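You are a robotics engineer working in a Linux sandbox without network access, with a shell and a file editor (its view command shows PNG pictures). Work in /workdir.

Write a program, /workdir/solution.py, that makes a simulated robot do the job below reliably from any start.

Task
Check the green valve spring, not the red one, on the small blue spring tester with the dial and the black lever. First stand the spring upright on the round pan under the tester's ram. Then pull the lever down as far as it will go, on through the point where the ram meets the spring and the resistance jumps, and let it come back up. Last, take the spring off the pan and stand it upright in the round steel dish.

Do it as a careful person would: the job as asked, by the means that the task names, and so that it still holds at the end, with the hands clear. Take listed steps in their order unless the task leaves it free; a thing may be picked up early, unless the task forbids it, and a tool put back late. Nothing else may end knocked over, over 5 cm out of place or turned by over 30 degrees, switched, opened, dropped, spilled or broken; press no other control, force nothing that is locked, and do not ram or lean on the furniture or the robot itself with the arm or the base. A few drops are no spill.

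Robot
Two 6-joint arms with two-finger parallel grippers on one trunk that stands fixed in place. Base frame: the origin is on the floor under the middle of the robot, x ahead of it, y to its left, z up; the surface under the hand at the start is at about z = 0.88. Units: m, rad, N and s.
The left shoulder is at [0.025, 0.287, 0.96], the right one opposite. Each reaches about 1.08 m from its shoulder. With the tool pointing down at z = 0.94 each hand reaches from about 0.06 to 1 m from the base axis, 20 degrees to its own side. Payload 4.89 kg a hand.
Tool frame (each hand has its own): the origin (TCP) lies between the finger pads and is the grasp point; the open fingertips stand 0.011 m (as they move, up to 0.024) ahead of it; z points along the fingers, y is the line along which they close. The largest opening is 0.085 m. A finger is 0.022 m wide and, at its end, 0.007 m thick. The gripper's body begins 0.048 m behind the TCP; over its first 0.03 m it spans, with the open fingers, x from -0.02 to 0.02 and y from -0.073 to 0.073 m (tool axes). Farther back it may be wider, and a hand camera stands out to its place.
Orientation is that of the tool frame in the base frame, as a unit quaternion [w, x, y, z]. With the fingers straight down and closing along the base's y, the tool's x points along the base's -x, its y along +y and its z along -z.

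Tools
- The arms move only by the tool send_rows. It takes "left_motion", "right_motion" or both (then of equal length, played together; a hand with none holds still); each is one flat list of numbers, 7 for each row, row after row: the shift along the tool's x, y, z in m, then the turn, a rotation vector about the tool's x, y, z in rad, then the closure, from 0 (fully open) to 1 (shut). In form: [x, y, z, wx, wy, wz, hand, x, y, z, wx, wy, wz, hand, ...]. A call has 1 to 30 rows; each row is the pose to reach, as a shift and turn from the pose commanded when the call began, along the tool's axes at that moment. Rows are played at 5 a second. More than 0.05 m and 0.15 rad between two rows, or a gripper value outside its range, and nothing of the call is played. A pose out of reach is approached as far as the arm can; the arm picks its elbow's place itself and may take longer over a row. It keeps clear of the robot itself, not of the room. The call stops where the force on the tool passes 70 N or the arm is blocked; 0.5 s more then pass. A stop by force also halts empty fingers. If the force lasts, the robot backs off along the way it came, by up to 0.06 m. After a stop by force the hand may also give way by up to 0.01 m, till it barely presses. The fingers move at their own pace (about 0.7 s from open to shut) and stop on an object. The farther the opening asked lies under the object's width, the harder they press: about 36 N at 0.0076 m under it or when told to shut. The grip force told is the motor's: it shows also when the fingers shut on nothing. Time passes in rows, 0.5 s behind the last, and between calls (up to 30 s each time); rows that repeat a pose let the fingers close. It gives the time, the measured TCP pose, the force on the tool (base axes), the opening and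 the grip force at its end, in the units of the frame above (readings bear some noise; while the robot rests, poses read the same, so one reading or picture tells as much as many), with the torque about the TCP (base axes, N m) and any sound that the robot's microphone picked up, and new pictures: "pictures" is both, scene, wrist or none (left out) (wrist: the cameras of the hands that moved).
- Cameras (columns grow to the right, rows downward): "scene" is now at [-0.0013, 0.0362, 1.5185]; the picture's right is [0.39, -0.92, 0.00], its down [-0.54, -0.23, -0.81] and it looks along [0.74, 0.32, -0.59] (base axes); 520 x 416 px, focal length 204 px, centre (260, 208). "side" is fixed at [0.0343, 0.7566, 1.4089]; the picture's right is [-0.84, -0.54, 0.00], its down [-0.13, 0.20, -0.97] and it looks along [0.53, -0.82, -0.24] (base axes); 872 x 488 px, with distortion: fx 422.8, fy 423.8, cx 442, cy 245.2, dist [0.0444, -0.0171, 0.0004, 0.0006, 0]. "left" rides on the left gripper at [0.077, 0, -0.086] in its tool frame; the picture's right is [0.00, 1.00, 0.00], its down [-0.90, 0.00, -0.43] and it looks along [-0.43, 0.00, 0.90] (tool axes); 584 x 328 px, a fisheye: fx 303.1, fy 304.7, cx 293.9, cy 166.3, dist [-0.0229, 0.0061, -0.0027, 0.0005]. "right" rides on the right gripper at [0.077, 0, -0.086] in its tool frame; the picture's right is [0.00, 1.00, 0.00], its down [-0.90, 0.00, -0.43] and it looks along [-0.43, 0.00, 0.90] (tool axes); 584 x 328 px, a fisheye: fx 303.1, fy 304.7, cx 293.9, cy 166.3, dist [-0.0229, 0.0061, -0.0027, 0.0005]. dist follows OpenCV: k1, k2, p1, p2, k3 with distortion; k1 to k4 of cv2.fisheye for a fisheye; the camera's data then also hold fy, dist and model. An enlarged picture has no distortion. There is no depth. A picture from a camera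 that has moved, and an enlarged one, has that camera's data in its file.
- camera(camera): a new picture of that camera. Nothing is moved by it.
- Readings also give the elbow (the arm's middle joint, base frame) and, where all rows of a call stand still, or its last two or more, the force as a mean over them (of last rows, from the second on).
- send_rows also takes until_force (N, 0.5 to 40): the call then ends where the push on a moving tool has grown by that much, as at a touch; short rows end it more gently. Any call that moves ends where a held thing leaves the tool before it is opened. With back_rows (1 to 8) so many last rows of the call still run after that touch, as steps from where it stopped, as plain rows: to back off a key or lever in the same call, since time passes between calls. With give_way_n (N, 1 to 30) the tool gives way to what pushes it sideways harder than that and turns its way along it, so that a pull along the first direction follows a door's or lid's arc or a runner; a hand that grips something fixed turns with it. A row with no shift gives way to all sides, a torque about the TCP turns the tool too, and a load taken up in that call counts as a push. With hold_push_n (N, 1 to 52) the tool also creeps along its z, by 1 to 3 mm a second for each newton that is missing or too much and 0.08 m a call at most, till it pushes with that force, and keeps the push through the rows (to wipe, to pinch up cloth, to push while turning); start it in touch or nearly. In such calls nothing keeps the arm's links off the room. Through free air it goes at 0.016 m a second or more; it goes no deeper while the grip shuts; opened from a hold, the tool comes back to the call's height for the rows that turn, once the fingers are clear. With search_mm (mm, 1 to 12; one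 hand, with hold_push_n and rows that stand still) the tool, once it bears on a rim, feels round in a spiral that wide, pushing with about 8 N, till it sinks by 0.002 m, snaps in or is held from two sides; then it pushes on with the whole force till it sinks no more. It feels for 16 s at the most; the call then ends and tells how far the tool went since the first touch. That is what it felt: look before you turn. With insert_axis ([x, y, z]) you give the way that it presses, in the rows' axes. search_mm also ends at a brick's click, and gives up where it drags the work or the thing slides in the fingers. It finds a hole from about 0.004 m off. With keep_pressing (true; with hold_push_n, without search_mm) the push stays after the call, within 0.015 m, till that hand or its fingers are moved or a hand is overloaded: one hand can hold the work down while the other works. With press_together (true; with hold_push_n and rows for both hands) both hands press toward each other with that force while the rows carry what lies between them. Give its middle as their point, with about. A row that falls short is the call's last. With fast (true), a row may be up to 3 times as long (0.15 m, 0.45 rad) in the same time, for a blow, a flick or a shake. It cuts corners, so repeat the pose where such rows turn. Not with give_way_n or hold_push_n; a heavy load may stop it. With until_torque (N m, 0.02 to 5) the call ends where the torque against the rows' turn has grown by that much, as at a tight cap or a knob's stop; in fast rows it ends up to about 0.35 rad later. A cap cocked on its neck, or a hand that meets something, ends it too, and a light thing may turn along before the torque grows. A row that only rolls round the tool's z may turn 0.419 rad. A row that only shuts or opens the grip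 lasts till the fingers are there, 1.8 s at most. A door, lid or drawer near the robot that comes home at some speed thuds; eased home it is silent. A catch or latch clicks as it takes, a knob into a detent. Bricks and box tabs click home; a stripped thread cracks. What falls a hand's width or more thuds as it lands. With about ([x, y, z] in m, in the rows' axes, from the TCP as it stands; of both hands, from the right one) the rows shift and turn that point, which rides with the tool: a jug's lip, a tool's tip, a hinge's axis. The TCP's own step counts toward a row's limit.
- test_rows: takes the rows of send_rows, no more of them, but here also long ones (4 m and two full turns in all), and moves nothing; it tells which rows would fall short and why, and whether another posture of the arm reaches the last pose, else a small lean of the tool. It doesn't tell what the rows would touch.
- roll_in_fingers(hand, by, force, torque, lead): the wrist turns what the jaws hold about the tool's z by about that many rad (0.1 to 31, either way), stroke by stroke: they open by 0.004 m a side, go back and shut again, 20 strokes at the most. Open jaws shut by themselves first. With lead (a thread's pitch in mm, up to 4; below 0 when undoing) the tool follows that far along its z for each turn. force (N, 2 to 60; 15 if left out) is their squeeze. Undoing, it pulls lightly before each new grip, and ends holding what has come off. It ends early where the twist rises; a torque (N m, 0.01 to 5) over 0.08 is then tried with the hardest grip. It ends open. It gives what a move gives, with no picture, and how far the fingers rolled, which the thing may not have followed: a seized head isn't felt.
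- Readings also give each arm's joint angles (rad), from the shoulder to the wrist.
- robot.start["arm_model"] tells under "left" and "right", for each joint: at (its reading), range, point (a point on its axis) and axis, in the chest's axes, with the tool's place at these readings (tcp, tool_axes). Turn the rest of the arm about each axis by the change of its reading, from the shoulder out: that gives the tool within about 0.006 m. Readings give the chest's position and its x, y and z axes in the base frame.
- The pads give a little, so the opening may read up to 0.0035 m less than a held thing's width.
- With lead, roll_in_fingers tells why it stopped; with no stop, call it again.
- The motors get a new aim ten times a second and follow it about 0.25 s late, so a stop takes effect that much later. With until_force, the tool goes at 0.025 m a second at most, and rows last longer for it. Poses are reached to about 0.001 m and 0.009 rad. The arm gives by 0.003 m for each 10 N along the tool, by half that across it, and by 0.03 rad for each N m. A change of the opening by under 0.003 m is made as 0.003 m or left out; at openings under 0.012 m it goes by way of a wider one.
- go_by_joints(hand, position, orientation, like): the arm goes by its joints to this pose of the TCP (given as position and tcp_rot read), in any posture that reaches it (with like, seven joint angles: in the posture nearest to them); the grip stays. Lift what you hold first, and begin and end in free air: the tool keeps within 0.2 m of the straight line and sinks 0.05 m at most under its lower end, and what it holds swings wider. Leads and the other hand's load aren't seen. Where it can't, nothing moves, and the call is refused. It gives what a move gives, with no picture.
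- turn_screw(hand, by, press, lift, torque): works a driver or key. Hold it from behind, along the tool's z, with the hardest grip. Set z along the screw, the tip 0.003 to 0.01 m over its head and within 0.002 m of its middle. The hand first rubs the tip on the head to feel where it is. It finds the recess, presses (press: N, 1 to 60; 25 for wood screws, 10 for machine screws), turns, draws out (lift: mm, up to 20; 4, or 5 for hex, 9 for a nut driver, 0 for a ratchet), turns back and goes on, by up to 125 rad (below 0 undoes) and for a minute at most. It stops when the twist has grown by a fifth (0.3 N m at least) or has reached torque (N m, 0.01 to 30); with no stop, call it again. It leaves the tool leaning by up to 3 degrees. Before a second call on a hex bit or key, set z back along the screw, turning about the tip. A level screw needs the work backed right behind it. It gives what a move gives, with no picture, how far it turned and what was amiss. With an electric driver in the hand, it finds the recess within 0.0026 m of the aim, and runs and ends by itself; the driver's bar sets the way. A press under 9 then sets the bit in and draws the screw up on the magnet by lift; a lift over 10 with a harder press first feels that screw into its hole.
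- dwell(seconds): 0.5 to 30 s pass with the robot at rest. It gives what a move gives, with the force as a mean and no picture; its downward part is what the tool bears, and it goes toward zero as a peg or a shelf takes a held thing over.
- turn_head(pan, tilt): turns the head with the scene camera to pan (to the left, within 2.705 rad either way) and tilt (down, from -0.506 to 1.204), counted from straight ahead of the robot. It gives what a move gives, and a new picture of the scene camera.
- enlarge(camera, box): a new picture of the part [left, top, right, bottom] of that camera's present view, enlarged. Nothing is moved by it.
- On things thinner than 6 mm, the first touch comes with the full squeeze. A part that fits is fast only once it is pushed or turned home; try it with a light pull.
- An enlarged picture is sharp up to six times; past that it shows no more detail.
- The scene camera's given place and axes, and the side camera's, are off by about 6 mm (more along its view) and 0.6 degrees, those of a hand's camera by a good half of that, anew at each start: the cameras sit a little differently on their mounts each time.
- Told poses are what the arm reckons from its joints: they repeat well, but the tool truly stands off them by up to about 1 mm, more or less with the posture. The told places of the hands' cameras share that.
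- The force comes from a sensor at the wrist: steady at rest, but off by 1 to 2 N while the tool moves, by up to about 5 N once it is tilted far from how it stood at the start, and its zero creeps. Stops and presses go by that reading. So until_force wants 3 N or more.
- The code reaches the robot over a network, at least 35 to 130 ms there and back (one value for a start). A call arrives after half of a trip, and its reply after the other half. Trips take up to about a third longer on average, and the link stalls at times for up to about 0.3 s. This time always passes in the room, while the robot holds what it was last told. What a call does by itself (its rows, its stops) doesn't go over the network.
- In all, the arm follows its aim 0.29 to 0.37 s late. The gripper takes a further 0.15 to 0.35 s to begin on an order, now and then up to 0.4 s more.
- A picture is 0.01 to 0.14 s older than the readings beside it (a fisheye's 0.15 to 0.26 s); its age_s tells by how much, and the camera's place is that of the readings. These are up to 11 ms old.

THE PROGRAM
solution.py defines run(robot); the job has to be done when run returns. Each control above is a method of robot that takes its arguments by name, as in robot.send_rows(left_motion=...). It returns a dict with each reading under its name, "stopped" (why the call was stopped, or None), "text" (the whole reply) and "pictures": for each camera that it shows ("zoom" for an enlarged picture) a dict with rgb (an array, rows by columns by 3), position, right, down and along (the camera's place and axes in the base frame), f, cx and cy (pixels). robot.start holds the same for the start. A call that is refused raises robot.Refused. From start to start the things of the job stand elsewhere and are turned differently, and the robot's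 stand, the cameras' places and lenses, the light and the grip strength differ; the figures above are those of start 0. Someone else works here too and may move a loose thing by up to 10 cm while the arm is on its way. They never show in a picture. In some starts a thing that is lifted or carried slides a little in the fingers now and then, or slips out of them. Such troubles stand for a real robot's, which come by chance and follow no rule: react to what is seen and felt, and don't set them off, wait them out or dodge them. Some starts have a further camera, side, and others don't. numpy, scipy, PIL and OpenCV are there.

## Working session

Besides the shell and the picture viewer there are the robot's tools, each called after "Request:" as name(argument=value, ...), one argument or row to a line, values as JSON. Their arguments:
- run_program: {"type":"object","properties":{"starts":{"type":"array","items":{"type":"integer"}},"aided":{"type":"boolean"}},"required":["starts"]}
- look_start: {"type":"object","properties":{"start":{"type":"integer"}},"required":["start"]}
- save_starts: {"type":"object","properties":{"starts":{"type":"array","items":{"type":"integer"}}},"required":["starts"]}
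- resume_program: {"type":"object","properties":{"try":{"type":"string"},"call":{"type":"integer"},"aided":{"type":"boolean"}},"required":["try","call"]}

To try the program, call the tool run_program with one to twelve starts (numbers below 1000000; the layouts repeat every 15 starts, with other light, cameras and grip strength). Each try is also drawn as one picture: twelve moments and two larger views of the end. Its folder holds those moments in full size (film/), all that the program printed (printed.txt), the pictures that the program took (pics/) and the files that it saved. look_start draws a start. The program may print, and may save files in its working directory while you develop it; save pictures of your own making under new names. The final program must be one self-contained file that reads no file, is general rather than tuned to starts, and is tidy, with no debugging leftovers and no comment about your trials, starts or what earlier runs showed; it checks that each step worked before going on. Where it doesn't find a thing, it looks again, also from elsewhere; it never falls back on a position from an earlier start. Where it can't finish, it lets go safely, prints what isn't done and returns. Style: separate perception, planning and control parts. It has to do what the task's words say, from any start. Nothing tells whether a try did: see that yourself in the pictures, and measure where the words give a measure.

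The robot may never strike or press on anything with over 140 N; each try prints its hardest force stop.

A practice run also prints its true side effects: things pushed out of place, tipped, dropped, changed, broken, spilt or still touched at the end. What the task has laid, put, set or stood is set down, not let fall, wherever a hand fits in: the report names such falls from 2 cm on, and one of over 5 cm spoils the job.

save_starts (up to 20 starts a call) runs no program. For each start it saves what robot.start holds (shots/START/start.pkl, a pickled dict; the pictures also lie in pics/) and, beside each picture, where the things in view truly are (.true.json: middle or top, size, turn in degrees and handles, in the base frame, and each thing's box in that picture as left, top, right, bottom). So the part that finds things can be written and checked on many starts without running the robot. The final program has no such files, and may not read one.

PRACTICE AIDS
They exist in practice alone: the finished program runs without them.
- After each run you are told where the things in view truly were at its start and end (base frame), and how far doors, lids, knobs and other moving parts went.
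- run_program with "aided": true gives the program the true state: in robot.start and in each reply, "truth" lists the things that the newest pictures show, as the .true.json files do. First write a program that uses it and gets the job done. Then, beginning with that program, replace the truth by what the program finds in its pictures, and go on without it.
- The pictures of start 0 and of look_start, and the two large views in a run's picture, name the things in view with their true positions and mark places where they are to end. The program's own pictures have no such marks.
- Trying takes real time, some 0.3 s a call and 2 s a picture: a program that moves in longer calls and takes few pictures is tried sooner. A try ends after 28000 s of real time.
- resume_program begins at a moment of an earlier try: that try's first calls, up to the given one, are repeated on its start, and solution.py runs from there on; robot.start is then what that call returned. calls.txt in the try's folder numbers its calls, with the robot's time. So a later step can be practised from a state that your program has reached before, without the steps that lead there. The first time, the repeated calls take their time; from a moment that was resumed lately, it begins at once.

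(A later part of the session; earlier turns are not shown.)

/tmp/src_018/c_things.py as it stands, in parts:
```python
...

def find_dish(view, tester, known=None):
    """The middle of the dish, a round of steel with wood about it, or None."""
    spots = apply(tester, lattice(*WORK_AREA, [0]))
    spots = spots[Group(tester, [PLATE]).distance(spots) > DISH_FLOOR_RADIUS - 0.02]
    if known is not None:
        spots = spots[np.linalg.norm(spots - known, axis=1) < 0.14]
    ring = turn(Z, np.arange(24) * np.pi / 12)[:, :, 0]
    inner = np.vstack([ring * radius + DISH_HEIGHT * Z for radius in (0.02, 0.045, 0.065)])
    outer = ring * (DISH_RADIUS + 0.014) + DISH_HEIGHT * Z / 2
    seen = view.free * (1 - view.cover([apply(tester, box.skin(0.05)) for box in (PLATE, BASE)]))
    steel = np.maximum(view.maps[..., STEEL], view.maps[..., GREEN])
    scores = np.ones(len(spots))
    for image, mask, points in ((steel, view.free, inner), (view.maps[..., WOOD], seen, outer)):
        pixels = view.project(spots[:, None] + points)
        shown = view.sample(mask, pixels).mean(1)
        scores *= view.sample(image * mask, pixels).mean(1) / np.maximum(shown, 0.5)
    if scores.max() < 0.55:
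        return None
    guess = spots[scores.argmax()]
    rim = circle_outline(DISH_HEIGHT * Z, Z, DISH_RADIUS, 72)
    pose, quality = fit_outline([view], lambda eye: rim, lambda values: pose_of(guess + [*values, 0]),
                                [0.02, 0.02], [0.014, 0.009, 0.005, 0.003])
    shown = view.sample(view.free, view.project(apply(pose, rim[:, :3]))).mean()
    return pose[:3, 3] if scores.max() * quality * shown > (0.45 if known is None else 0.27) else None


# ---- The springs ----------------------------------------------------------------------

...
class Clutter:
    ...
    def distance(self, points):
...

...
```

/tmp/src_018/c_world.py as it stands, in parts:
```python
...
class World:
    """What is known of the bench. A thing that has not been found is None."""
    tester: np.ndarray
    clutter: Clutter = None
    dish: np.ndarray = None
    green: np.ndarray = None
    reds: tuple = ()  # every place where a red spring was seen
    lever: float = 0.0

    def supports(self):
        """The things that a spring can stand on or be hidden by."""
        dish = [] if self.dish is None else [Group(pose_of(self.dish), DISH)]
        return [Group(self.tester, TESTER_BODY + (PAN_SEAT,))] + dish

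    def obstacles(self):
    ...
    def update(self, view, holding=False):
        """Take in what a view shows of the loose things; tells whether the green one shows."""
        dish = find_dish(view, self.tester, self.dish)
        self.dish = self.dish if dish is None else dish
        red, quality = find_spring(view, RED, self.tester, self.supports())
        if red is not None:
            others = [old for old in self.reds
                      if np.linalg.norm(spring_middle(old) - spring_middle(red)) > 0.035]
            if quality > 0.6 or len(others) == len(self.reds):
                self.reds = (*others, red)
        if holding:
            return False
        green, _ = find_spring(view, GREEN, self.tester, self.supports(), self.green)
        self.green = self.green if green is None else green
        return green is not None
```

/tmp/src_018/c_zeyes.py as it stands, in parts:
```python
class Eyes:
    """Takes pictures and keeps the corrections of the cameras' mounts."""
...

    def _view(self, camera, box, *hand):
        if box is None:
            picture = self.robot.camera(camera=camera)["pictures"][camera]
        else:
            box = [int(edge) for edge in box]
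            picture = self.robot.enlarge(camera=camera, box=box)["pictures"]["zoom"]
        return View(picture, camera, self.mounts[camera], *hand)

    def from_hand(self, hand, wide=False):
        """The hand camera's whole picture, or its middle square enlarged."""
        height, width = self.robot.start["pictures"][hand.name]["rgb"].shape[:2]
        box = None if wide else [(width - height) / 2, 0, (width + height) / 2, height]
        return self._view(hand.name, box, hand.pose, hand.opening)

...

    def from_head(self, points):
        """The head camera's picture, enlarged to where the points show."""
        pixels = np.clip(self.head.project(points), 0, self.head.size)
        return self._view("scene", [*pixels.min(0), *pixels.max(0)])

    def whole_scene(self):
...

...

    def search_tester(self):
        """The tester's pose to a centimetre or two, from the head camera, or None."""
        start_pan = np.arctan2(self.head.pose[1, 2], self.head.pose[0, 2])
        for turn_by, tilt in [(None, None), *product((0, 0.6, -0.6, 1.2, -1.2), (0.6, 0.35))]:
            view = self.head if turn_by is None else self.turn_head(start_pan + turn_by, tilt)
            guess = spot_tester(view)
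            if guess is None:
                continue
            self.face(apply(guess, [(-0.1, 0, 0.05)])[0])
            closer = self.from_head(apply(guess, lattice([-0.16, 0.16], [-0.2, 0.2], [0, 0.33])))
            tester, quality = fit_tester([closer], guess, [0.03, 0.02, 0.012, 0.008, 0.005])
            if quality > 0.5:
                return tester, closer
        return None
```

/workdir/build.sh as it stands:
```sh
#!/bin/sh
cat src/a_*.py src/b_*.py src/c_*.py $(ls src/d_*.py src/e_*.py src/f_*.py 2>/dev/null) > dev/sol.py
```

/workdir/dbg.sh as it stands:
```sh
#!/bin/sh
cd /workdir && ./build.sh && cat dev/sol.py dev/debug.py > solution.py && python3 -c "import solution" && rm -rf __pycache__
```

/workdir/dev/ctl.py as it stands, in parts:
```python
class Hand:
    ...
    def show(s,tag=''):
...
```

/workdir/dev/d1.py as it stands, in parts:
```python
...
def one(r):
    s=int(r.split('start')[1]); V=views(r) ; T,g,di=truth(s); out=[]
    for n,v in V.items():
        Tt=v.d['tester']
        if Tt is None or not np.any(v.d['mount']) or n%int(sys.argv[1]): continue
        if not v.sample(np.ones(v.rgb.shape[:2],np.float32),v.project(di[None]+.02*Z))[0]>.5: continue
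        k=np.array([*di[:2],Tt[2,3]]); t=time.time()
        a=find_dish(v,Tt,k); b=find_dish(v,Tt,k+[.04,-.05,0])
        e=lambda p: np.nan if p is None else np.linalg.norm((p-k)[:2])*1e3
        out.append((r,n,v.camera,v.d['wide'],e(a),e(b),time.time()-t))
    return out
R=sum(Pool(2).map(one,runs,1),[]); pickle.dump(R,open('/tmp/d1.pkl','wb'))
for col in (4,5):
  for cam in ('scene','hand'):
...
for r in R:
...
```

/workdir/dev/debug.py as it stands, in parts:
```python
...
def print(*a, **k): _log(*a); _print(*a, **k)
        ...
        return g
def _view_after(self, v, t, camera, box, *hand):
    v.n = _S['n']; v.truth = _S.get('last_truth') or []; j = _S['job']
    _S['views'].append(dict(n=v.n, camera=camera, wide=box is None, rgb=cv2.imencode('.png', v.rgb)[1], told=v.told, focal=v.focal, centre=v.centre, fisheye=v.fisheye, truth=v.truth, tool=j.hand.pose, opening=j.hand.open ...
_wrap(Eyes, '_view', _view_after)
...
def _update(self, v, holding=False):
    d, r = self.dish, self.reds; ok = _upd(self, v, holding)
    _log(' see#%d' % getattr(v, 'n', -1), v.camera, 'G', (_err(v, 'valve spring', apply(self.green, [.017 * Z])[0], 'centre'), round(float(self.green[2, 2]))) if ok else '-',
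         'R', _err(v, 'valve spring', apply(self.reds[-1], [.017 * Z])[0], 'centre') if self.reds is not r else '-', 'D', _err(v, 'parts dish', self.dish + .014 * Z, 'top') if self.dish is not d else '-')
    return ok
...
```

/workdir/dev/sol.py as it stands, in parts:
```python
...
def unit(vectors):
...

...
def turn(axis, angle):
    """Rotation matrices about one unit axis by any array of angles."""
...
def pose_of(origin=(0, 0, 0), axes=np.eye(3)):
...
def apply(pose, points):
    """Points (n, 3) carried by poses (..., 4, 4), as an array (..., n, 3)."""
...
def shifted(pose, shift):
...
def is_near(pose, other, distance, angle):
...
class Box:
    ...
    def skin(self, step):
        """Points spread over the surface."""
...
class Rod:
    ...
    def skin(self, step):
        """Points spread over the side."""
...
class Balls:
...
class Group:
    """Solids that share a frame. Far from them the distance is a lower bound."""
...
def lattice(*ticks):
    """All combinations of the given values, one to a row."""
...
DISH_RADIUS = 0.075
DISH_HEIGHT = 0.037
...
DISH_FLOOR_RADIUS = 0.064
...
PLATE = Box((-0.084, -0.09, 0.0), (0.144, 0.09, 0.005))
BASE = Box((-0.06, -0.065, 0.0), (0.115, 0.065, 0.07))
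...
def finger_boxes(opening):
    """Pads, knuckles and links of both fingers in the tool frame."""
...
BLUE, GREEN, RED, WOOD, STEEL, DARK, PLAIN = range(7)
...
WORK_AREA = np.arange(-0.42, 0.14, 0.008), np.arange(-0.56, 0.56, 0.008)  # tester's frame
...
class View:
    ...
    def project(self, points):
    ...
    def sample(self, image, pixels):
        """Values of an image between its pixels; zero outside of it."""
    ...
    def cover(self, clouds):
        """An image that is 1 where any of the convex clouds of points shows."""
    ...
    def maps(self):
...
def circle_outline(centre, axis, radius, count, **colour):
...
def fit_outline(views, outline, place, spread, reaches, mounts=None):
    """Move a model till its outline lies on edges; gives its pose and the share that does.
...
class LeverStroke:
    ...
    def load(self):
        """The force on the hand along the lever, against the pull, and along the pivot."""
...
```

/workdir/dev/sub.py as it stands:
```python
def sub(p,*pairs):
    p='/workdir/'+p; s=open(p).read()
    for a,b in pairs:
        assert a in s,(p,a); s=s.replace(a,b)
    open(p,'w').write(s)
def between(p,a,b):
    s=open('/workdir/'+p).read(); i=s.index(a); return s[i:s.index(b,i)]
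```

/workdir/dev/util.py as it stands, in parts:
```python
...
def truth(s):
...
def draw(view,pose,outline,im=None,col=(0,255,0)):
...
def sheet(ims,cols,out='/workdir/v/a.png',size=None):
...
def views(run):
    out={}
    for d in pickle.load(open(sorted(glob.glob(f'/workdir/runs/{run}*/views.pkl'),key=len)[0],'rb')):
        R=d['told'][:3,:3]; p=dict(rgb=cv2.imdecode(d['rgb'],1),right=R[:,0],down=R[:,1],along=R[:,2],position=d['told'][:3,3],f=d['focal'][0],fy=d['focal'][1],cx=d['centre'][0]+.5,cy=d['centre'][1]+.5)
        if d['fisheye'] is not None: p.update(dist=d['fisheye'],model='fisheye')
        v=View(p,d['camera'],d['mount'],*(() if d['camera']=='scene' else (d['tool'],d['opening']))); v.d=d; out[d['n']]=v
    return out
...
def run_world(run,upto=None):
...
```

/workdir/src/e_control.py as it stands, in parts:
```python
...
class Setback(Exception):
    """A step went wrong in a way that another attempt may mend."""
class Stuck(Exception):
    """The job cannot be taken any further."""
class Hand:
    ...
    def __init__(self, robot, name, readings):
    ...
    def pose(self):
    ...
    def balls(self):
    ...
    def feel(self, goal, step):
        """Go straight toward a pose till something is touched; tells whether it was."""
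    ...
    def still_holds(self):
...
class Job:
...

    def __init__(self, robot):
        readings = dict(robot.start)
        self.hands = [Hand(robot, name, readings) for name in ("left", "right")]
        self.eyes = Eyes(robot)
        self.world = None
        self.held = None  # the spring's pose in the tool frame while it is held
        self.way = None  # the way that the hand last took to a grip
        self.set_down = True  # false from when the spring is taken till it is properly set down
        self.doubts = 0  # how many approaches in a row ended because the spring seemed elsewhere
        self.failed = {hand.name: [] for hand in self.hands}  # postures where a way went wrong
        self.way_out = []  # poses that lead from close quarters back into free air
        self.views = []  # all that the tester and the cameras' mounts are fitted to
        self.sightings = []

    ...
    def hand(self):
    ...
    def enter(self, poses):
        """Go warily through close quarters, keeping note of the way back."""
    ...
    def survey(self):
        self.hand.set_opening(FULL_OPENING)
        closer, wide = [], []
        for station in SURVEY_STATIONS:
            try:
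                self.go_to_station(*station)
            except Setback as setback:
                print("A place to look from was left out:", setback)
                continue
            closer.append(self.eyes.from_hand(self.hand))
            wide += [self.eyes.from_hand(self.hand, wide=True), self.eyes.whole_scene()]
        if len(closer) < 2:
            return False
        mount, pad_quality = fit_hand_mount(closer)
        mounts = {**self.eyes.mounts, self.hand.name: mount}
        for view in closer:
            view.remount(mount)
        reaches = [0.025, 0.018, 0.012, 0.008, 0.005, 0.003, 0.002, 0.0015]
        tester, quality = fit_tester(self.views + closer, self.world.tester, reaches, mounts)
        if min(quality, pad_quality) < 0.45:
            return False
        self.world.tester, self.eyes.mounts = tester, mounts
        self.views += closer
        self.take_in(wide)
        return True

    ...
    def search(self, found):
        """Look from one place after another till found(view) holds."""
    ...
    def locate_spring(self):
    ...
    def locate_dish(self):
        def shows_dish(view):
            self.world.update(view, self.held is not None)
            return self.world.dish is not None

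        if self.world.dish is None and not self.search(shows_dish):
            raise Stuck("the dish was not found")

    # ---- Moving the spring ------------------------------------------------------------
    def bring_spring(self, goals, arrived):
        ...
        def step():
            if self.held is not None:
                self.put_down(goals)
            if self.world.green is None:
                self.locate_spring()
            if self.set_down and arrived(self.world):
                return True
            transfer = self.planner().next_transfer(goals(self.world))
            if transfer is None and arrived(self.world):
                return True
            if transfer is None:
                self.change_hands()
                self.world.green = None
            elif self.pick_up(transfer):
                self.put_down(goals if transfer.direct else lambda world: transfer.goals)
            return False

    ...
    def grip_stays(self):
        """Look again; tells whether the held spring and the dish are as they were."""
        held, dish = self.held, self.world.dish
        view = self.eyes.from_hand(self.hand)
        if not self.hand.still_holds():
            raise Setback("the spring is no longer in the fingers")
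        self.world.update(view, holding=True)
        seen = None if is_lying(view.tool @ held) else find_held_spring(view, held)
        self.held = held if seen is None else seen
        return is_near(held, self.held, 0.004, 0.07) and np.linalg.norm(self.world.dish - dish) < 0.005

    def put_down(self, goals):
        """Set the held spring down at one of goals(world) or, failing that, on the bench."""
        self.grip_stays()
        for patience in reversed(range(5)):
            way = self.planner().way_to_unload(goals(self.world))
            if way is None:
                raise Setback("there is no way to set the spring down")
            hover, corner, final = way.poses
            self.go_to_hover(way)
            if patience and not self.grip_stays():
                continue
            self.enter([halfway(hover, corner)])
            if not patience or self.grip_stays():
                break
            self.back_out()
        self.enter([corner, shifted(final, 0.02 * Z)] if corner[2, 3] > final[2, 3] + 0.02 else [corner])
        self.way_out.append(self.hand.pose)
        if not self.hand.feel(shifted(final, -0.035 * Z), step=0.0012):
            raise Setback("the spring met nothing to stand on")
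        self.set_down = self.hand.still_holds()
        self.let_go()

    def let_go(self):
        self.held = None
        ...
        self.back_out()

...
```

View /workdir/v/a.png

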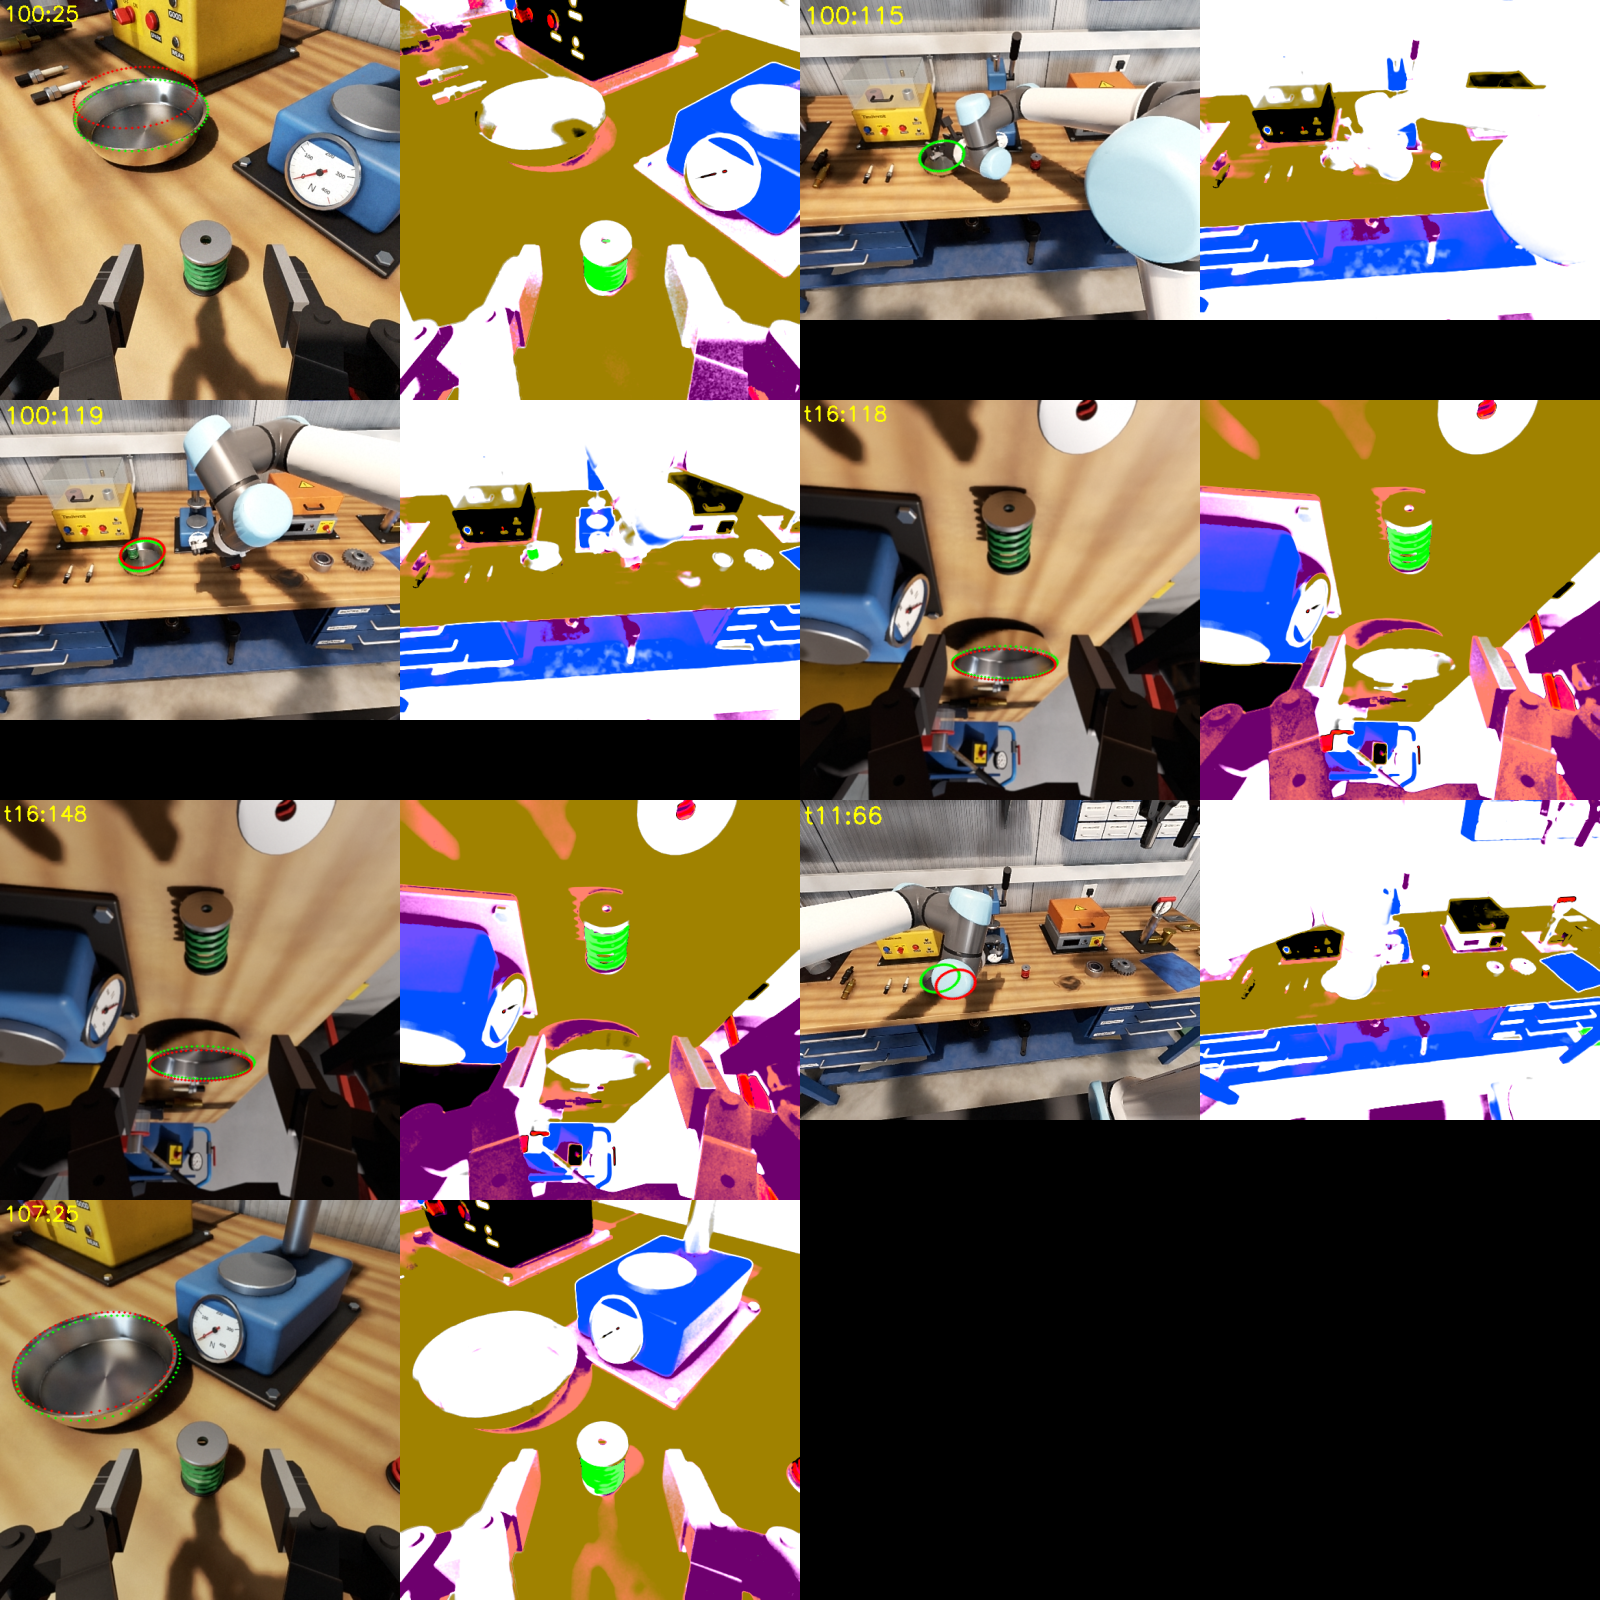

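```bash
cd /workdir && for r in runs/01[5-8]_start*; do echo -n "${r#runs/}: "; grep -h "feel " $r/log.txt | sed 's/.*left \([-0-9.]*\).*/\1/' | tr '\n' ' '; echo; done; sed -n 1,122p src/c_perception.py
```

```text
015_start13: 
015_start3: 
015_start5: 
015_start6: 
015_start7: 
015_start8: 
016_start10: 
016_start11: 
016_start12: 
016_start14: 
016_start15: 
016_start16: 
016_start17: 
016_start19: 
016_start9: 
017_start11: 34.2 33.4 
017_start16: 33.6 34.2 
017_start17: 34.5 27.7 37.5 33.8 33.1 
018_start100: 33.7 46.6 
018_start101: 33.2 33.6 
018_start102: 34.6 34.6 33.1 
018_start103: 34.3 34.1 
018_start104: 32.3 33.1 
018_start105: 34.1 33.1 
018_start106: 32.7 32.4 
018_start107: 33.7 34.5 
018_start108: 35.1 36.4 
018_start109: 35.5 33.7 
018_start110: 33.1 33.7 
018_start111: 35.2 
# ======================================================================================
# Perception
# ======================================================================================

BLUE, GREEN, RED, WOOD, STEEL, DARK, PLAIN = range(7)
MOUNT_CENTRE = pose_of(inverse(HAND_CAMERA)[:3, 3])  # a mount's turn leaves the fingers in place
MOUNT_SPREAD = (np.repeat([0.0004, 0.005], 3), np.repeat([0.006, 0.009], 3))  # hand, head
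WORK_AREA = np.arange(-0.42, 0.14, 0.008), np.arange(-0.56, 0.56, 0.008)  # tester's frame


def in_work_area(point):
    return all(ticks[0] < value < ticks[-1] for ticks, value in zip(WORK_AREA, point))


def colour_maps(rgb):
    """For every pixel, how much it looks like each of the colour classes (0 to 1)."""
    smooth = cv2.GaussianBlur(rgb.astype(np.float32), (0, 0), 0.8)
    red, green, blue = np.moveaxis(np.log(smooth + 6), -1, 0)
    light, warmth = (red + green) / 2, red - blue
    usual = np.interp(light, [2.4, 3.4, 4.4, 5.0, 5.3, 5.55], [0.7, 1.05, 0.9, 0.73, 0.55, 0.25])
    warm = (warmth > 0.5 * usual) & (warmth < 1.5 * usual) & (red > green) & (light > 3.5)
    cast = np.clip(np.median((warmth - usual)[warm]), -0.15, 0.15) if warm.any() else 0.0
    woodiness = warmth / np.maximum(usual + cast, 0.15)
    maps = np.zeros(rgb.shape[:2] + (PLAIN + 1,), np.float32)
    maps[..., BLUE] = ramp(-warmth, 0.2, 0.45) * ramp(blue - green, 0.0, 0.1)
    maps[..., GREEN] = (ramp(np.minimum(green - red, green - blue + 0.05), 0.08, 0.25)
                        * ramp(green, 2.2, 2.5))
    maps[..., RED] = ramp(red - green, 0.6, 0.85) * ramp(green - blue, 0.4, 0.25) * ramp(red, 3.2, 3.6)
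    maps[..., WOOD] = (ramp(woodiness, 0.45, 0.65) * ramp(woodiness, 1.6, 1.35) * ramp(red, 2.8, 3.2)
                       * ramp(green - blue, 0.05, 0.15) * ramp(red - green, -0.05, -0.01))
    maps[..., DARK] = ramp(np.maximum(light, blue), 4.2, 3.6)
    maps[..., STEEL] = (ramp(woodiness, 0.65, 0.4) * ramp(light, 3.0, 3.6)
                        * (1 - maps[..., BLUE]) * (1 - maps[..., GREEN]))
    return maps


class View:
    """One picture with its camera; the mount is a correction of the camera's told pose."""

    def __init__(self, picture, camera, mount=np.zeros(6), tool=None, opening=None):
        self.camera, self.tool, self.opening = camera, tool, opening
        self.rgb = np.asarray(picture["rgb"])
        self.size = np.array(self.rgb.shape[1::-1])
        axes = np.column_stack([picture["right"], picture["down"], picture["along"]])
        self.told = pose_of(picture["position"], Rotation.from_matrix(axes).as_matrix())
        self.focal = np.array([picture["f"], picture.get("fy", picture["f"])], float)
        self.centre = np.array([picture["cx"], picture["cy"]], float) - 0.5
        self.fisheye = picture["dist"] if picture.get("model") == "fisheye" else None
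        self.remount(mount)

    def remount(self, mount):
        self.pose = self.told @ MOUNT_CENTRE @ nudge(mount) @ inverse(MOUNT_CENTRE)
        self.eye = self.pose[:3, 3]

    def _bend(self, angle):
        return 1 + sum(k * angle ** (2 * n + 2) for n, k in enumerate(self.fisheye))

    def project(self, points):
        local = (points - self.eye) @ self.pose[:3, :3]
        flat = local[..., :2] / np.maximum(local[..., 2:], 1e-4)
        if self.fisheye is not None:
            radius = np.linalg.norm(flat, axis=-1, keepdims=True) + 1e-9
            angle = np.arctan(radius)
            flat = flat * angle * self._bend(angle) / radius
        return flat * self.focal + self.centre

    def rays(self, pixels):
        flat = (pixels - self.centre) / self.focal
        if self.fisheye is not None:
            angle = bent = np.linalg.norm(flat, axis=-1, keepdims=True) + 1e-9
            for _ in range(6):
                angle = bent / self._bend(angle)
            flat = flat * np.tan(angle) / bent
        local = np.concatenate([flat, np.ones_like(flat[..., :1])], -1)
        return unit(local) @ self.pose[:3, :3].T

    def at_height(self, pixels, height):
        rays = self.rays(pixels)
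        return self.eye + rays * (height - self.eye[2]) / np.minimum(rays[..., 2:], -1e-6)

    def pixels_per_metre(self, point):
        return self.focal[0] / max((point - self.eye) @ self.pose[:3, 2], 0.02)

    def sample(self, image, pixels):
        """Values of an image between its pixels; zero outside of it."""
        where = np.moveaxis(pixels[..., ::-1], -1, 0)
        planes = np.moveaxis(np.atleast_3d(image), -1, 0)
        values = [ndimage.map_coordinates(plane, where, order=1) for plane in planes]
        return np.stack(values, -1) if image.ndim == 3 else values[0]

    def cover(self, clouds):
        """An image that is 1 where any of the convex clouds of points shows."""
        image = np.zeros(self.rgb.shape[:2], np.uint8)
        for cloud in clouds:
            pixels = np.clip(self.project(cloud), -5000, 5000).astype(np.int32)
            cv2.fillConvexPoly(image, cv2.convexHull(pixels), 1)
        return image.astype(np.float32)

    @cached_property
    def free(self):
        """An image that is 1 where the camera's own hand is not in the way."""
        fingers = [] if self.tool is None else finger_boxes(self.opening)
        hidden = self.cover([apply(self.tool, box.skin(0.05)) for box in fingers])
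        return 1 - cv2.dilate(hidden, np.ones((7, 7)))

    @cached_property
    def maps(self):
        return colour_maps(self.rgb)

    @cached_property
    def tone(self):
        return np.log(cv2.GaussianBlur(self.rgb.astype(np.float32), (0, 0), 1.0) + 25)


# ---- Fitting the outline of a model to the edges in pictures --------------------------

def outline_piece(points, tangents, outward, colour=PLAIN, inside=True):
    """Rows of point, tangent and outward direction, with the colour in- or outside."""
    points, tangents, outward = np.broadcast_arrays(points, tangents, outward)
    tags = np.tile([colour, 1 if inside else -1], (len(points), 1))
    return np.hstack([points, tangents, outward, tags])
grep: runs/015_start13/log.txt: No such file or directory
grep: runs/015_start3/log.txt: No such file or directory
grep: runs/015_start5/log.txt: No such file or directory
grep: runs/015_start6/log.txt: No such file or directory
grep: runs/015_start7/log.txt: No such file or directory
grep: runs/015_start8/log.txt: No such file or directory
grep: runs/016_start10/log.txt: No such file or directory
grep: runs/016_start11/log.txt: No such file or directory
grep: runs/016_start12/log.txt: No such file or directory
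grep: runs/016_start14/log.txt: No such file or directory
grep: runs/016_start15/log.txt: No such file or directory
grep: runs/016_start16/log.txt: No such file or directory
grep: runs/016_start17/log.txt: No such file or directory
grep: runs/016_start19/log.txt: No such file or directory
grep: runs/016_start9/log.txt: No such file or directory
```

```bash
cd /workdir && python3 - <<'E'
import sys; sys.path.insert(0,'dev')
from sub import *
old=between('src/c_things.py','def find_dish(','# ---- The springs')
sub('src/c_things.py',(old,'''DISH_RING = turn(Z, np.arange(24) * np.pi / 12)[:, :, 0]
DISH_MOUTH = np.vstack([DISH_RING * radius + DISH_HEIGHT * Z for radius in (0.02, 0.045, 0.065)])
DISH_RIM = circle_outline(DISH_HEIGHT * Z, Z, DISH_RADIUS, 72)


def dish_likeness(view, tester, spots):
    """For each spot, how well the view shows a round of steel there with wood about it."""
    around = DISH_RING * (DISH_RADIUS + 0.014) + DISH_HEIGHT * Z / 2
    seen = view.free * (1 - view.cover([apply(tester, box.skin(0.05)) for box in (PLATE, BASE)]))
    steel = np.maximum(view.maps[..., STEEL], view.maps[..., GREEN])
    scores = 1.0 * (unit(view.eye - spots - DISH_HEIGHT * Z)[:, 2] > 0.4)  # none at a grazing angle
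    for image, mask, points in ((steel, view.free, DISH_MOUTH), (view.maps[..., WOOD], seen, around)):
        pixels = view.project(spots[:, None] + points)
        shown = view.sample(mask, pixels).mean(1)
        scores *= view.sample(image * mask, pixels).mean(1) / np.maximum(shown, 0.5)
    return scores


def find_dish(view, tester, known=None):
    """The middle of the dish, or None."""
    def fit(guess, reaches):
        return fit_outline([view], lambda eye: DISH_RIM, lambda shift: pose_of(guess + [*shift, 0]),
                           [0.02, 0.02], reaches)

    spots = apply(tester, lattice(*WORK_AREA, [0]))
    spots = spots[Group(tester, [PLATE]).distance(spots) > DISH_FLOOR_RADIUS - 0.02]
    if known is not None:
        spots = spots[np.linalg.norm(spots - known, axis=1) < 0.14]
    likeness = dish_likeness(view, tester, spots)
    if likeness.max() < 0.55:
        return None
    guess = spots[likeness.argmax()]
    fits = [fit(guess, [0.014, 0.009, 0.005, 0.003])]
    fits += [fit(guess + 0.009 * aside, [0.005, 0.004, 0.003]) for aside in (0, *DISH_RING[::4])]
    poses, qualities = map(np.array, zip(*fits))
    shown = view.sample(view.free, view.project(apply(poses, DISH_RIM[:, :3]))).mean(1)
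    scores = dish_likeness(view, tester, poses[:, :3, 3]) * qualities * shown
    return poses[scores.argmax(), :3, 3] if scores.max() > (0.45 if known is None else 0.33) else None


def is_dish_gone(view, dish):
    """Whether bare wood shows where the dish's mouth should be."""
    pixels = view.project(dish + DISH_MOUTH)
    shown, wood = (view.sample(view.free * image, pixels).mean() for image in (1, view.maps[..., WOOD]))
    return unit(view.eye - dish - DISH_HEIGHT * Z)[2] > 0.4 and wood > max(0.4 * shown, 0.1)


'''))
E
./build.sh; cd dev; python3 - <<'E'
s=open('d1.py').read()
s=s.replace("out.append((r,n,v.camera,v.d['wide'],e(a),e(b),time.time()-t))","out.append((r,n,v.camera,v.d['wide'],e(a),e(b),time.time()-t,is_dish_gone(v,k),[is_dish_gone(v,k+d) for d in .06*DISH_RING[::6]],e(find_dish(v,Tt))))")
s=s.replace("in (4,5)","in (4,5,9)")
s+='''
print('gone falsely',[r[:4] for r in R if r[7]]); print('moved noticed',np.mean([r[8] for r in R]), 'when not found',np.mean([r[8] for r in R if np.isnan(r[4])]))
print([ (r[:3],round(r[9])) for r in R if r[9]>8])
'''
open('d1.py','w').write(s)
E
python3 d1.py 1
```

```text
4 scene 25 none 6 pct [3.573  5.228  6.4323] >6: 2 >12: 0
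4 hand 271 none 226 pct [2.4907 4.554  6.4865] >6: 1 >12: 0
5 scene 25 none 5 pct [  3.6389   6.0969 136.0102] >6: 3 >12: 1
5 hand 271 none 226 pct [2.4907 4.554  6.4865] >6: 1 >12: 0
9 scene 25 none 5 pct [  3.6389   6.0969 137.1835] >6: 3 >12: 1
9 hand 271 none 246 pct [2.2636 4.9089 6.9233] >6: 1 >12: 0
0.11452857223716942
('018_start100', 115, 'scene', False) nan 166
gone falsely []
moved noticed 0.35050675675675674 when not found 0.2995689655172414
[(('018_start100', 115, 'scene'), 168)]
```

```bash
cd /workdir && python3 - <<'E'
import sys; sys.path.insert(0,'dev')
from sub import *
sub('src/c_perception.py',
('''    def __init__(self, picture, camera, mount=np.zeros(6), tool=None, opening=None):
        self.camera, self.tool, self.opening = camera, tool, opening
''','''    def __init__(self, picture, camera, mount=np.zeros(6), tool=None, opening=None, arms=()):
        self.camera, self.tool, self.opening, self.arms = camera, tool, opening, arms
'''),
('''        """An image that is 1 where the camera's own hand is not in the way."""
        fingers = [] if self.tool is None else finger_boxes(self.opening)
        hidden = self.cover([apply(self.tool, box.skin(0.05)) for box in fingers])
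        return 1 - cv2.dilate(hidden, np.ones((7, 7)))
''','''        """An image that is 1 where neither the camera's own fingers nor the arms are in the way."""
        fingers = [] if self.tool is None else finger_boxes(self.opening)
        clouds = [apply(self.tool, box.skin(0.05)) for box in fingers]
        clouds += [centre + radius * unit(lattice(*[(-1, 0, 1)] * 3))
                   for arm in self.arms for centre, radius in zip(arm.centres, arm.radii)
                   if (centre - self.eye) @ self.pose[:3, 2] > radius]
        return 1 - cv2.dilate(self.cover(clouds), np.ones((7, 7)))
'''))
sub('src/c_zeyes.py',
('''    def __init__(self, robot):
        self.robot = robot
''','''    def __init__(self, robot, hands):
        self.robot, self.hands = robot, hands
'''),
('def _view(self, camera, box, *hand):','def _view(self, camera, box, **in_the_way):'),
('self.mounts[camera], *hand)','self.mounts[camera], **in_the_way)'),
('self._view(hand.name, box, hand.pose, hand.opening)','self._view(hand.name, box, tool=hand.pose, opening=hand.opening)'),
(between('src/c_zeyes.py','    def from_head','    def search_tester'),'''    def frame(self, points):
        """The box of the head camera's picture in which the points show."""
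        pixels = np.clip(self.head.project(points), 0, self.head.size)
        return [*pixels.min(0), *pixels.max(0)]

    def from_head(self, box=None):
        return self._view("scene", box, arms=[hand.balls() for hand in self.hands])

    def overview(self, tester):
        return self.from_head(self.frame(apply(tester, lattice([-0.38, 0.12], [-0.48, 0.48], [0, 0.15]))))

'''),
('''            closer = self.from_head(apply(guess, lattice([-0.16, 0.16], [-0.2, 0.2], [0, 0.33])))
''','''            about = apply(guess, lattice([-0.16, 0.16], [-0.2, 0.2], [0, 0.33]))
            closer = self._view("scene", self.frame(about))
'''))
sub('src/c_world.py',
('''    dish: np.ndarray = None
''','''    dish: np.ndarray = None
    dish_sure: bool = False
'''),
('''        dish = find_dish(view, self.tester, self.dish)
        self.dish = self.dish if dish is None else dish
''','''        dish = find_dish(view, self.tester, self.dish)
        if dish is not None:
            self.dish, self.dish_sure = dish, True
        elif self.dish_sure:
            self.dish_sure = not is_dish_gone(view, self.dish)
'''))
sub('src/e_control.py',
('Eyes(robot)','Eyes(robot, self.hands)'),
('self.eyes.whole_scene()','self.eyes.from_head()'),
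('''            return self.world.dish is not None

        if self.world.dish is None and not self.search(shows_dish):
            raise Stuck("the dish was not found")
''','''            return self.world.dish_sure

        if not (self.world.dish_sure or self.search(shows_dish)):
            raise Stuck("the dish was not found")
'''),
('''        self.doubts = 0  # how''','''        self.odd_touches = 0  # how often the held spring met something at an unexpected height
        self.doubts = 0  # how'''),
('''                self.locate_spring()
            if self.set_down and arrived(self.world):
''','''                self.locate_spring()
            self.locate_dish()
            if self.set_down and arrived(self.world):
'''),
('''        return is_near(held, self.held, 0.004, 0.07) and np.linalg.norm(self.world.dish - dish) < 0.005
''','''        return (is_near(held, self.held, 0.004, 0.07) and self.world.dish_sure
                and np.linalg.norm(self.world.dish - dish) < 0.007)
'''),
('''        for patience in reversed(range(5)):
            way =''','''        for patience in reversed(range(5)):
            with suppress(Stuck):
                self.locate_dish()
            way ='''),
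(between('src/e_control.py','        self.enter([corner, shifted(final','    def let_go'),
'''        self.enter([corner, shifted(final, 0.02 * Z)] if (corner - final)[2, 3] > 0.02 else [corner])
        self.touch_down(final)
        self.let_go()

    def touch_down(self, final):
        """Lower the spring till it stands on something, which should be at the final pose."""
        self.way_out.append(self.hand.pose)
        if not self.hand.feel(shifted(final, -0.035 * Z), step=0.0012):
            raise Setback("the spring met nothing to stand on")
        if abs((self.hand.pose - final)[2, 3] + 0.001) > 0.0075 and self.odd_touches < 2:
            self.odd_touches += 1
            self.world.dish_sure = False
            raise Setback("the spring did not touch down at the expected height")
        self.odd_touches, self.set_down = 0, self.hand.still_holds()

'''))
sub('dev/debug.py',('def _view_after(self, v, t, camera, box, *hand):','def _view_after(self, v, t, camera, box, **hand):'),
("dish=j.world and j.world.dish))","dish=j.world and j.world.dish, arms=[(a.centres, a.radii) for a in v.arms]))"),
("if self.dish is not d else '-')","if self.dish is not d else '-' if self.dish_sure else 'UNSURE')"))
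sub('dev/util.py',("(d['tool'],d['opening']))); v.d=d","(d['tool'],d['opening']))); v.arms=[Balls(*a) for a in d.get('arms',[])]; v.d=d"))
E
./dbg.sh; cd dev; cat > d3.py <<'E'
from util import *
from multiprocessing import Pool
runs=[os.path.basename(r) for r in sorted(glob.glob('/workdir/runs/01[5-8]_start*'))]
def one(r):
    s=int(r.split('start')[1]); T,g,di=truth(s); w,V=run_world(r)
    return r,w.dish_sure,None if w.dish is None else ((w.dish-di)[:2]*1e3).round(1)
for r in Pool(2).map(one,runs,1): print(r)
E
python3 d3.py
```

```text
('015_start13', True, array([-0.4,  3.9]))
('015_start3', True, array([1.1, 3.7]))
('015_start5', True, array([0.1, 1.2]))
('015_start6', True, array([ 3.7, -1.5]))
('015_start7', True, array([0.5, 3.9]))
('015_start8', True, array([5. , 3.2]))
('016_start10', True, array([-0.6,  5.2]))
('016_start11', True, array([3. , 4.2]))
('016_start12', True, array([-0.8,  4.3]))
('016_start14', True, array([1.8, 1.5]))
('016_start15', True, array([-0.1, -0.4]))
('016_start16', True, array([3.1, 1.9]))
('016_start17', True, array([2.6, 3.8]))
('016_start19', True, array([2.9, 3.9]))
('016_start9', True, array([1.9, 2.7]))
('017_start11', True, array([0.5, 5.2]))
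('017_start16', True, array([2.7, 3.4]))
('017_start17', True, array([2.5, 3.1]))
('018_start100', True, array([1.5, 4.4]))
('018_start101', True, array([0.4, 6.1]))
('018_start102', True, array([ 7.3, -0.1]))
('018_start103', True, array([0.8, 7.9]))
('018_start104', True, array([0.6, 2.2]))
('018_start105', True, array([-0.1, -0.4]))
('018_start106', True, array([2.2, 5.8]))
('018_start107', True, array([1.5, 4.5]))
('018_start108', True, array([-1.4,  4.6]))
('018_start109', True, array([2.9, 3.2]))
('018_start110', True, array([ 0. , -1.2]))
('018_start111', True, array([2.8, 0.1]))
```

```bash
cd /workdir/dev; python3 - <<'E'
from util import *
print([t for t in json.load(open('/workdir/shots/0/pics/000_scene.true.json'))['things'] if 'dish' in t['name']])
ims=[]
for r,n in (('018_start100',30),('018_start107',25),('018_start100',25),('018_start100',113)):
    v=views(r)[n]; T,g,di=truth(int(r[-3:])); k=np.array([*di[:2],v.d['tester'][2,3]])
    im=draw(v,pose_of(k),lambda e:DISH_RIM); p=find_dish(v,v.d['tester'],k); print(r,n,None if p is None else (p-k)*1e3)
    u=v.project(k+DISH_RIM[:,:3]); a=np.maximum(u.min(0)-30,0).astype(int); b=(u.max(0)+50).astype(int); ims.append(im[a[1]:b[1],a[0]:b[0]])
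sheet(ims,2,size=700)
E
```

```text
[{'name': 'parts dish', 'top': [0.548, 0.186, 0.894], 'size': [0.094, 0.094], 'yaw': 57.0}]
018_start100 30 None
018_start107 25 None
018_start100 25 None
018_start100 113 None
```

View /workdir/v/a.png

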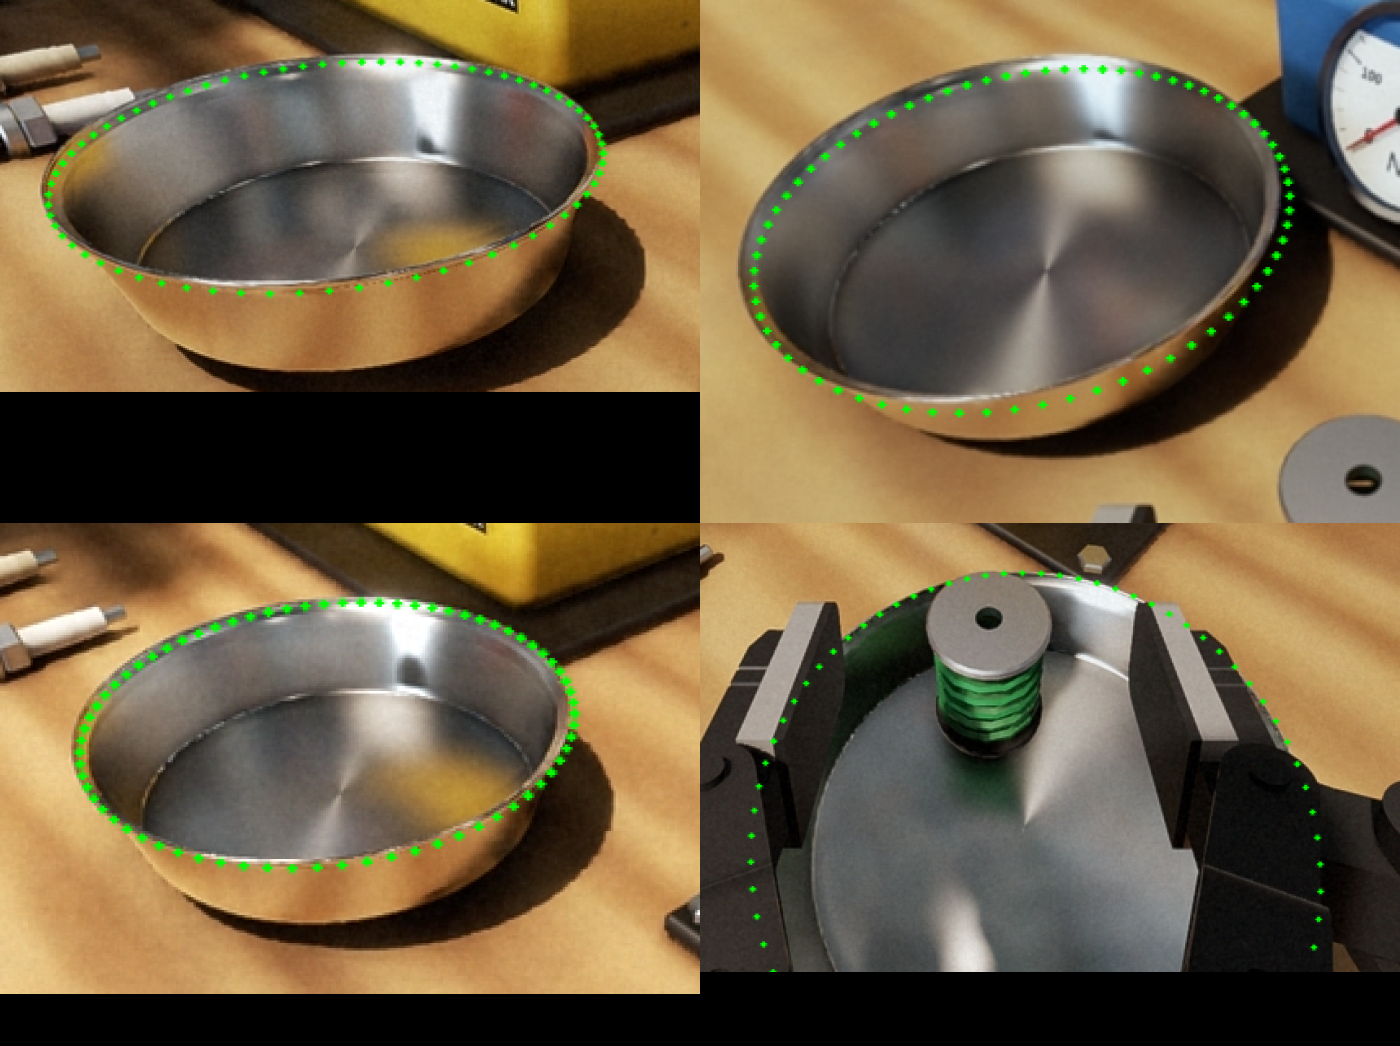

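```bash
cd /workdir/dev; cat > d4.py <<'E'
from util import *
from multiprocessing import Pool
runs=[os.path.basename(r) for r in sorted(glob.glob('/workdir/runs/01[5-7]_start*'))]
H=np.arange(.034,.0431,.001); Rr=np.arange(.072,.0781,.001)
def one(r):
    s=int(r.split('start')[1]); V=views(r); out=[]
    di=[t for f in glob.glob(f'/workdir/shots/{s}/pics/*.true.json') for t in json.load(open(f))['things'] if 'dish' in t['name']][0]['top']
    for n,v in V.items():
        if v.camera=='scene' or v.d['wide'] or not np.any(v.d['mount']) or n>60: continue
        k=np.array([*di[:2],.88])
        if v.sample(v.free,v.project(k+DISH_RIM[:,:3])).mean()<.9: continue
        S=np.zeros((len(H),len(Rr))); g=np.linalg.norm([ndimage.sobel(v.tone,a) for a in (0,1)],axis=(0,-1))
        for i,h in enumerate(H):
            for j,rr in enumerate(Rr): S[i,j]=np.sqrt(v.sample(g,v.project(k+circle_outline(h*Z,Z,rr,200)[:,:3]))).mean()
        out.append(S/S.mean())
    return out
R=sum(Pool(2).map(one,runs,1),[]); print(len(R)); print(Rr); print(np.column_stack([H,np.mean(R,0)]).round(3))
E
python3 d4.py
```

```text
15
[0.072 0.073 0.074 0.075 0.076 0.077 0.078]
[[0.034 0.83  0.82  0.807 0.798 0.793 0.795 0.809]
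 [0.035 0.865 0.851 0.843 0.837 0.833 0.835 0.839]
 [0.036 0.909 0.893 0.892 0.892 0.885 0.87  0.856]
 [0.037 0.957 0.955 0.959 0.956 0.915 0.884 0.884]
 [0.038 1.016 1.026 1.018 0.989 0.96  0.957 0.957]
 [0.039 1.076 1.069 1.058 1.076 1.076 1.046 0.995]
 [0.04  1.063 1.1   1.164 1.202 1.176 1.106 1.006]
 [0.041 1.07  1.159 1.224 1.286 1.257 1.123 0.956]
 [0.042 1.078 1.169 1.243 1.302 1.245 1.055 0.879]
 [0.043 1.084 1.158 1.217 1.196 1.089 0.962 0.852]]
```

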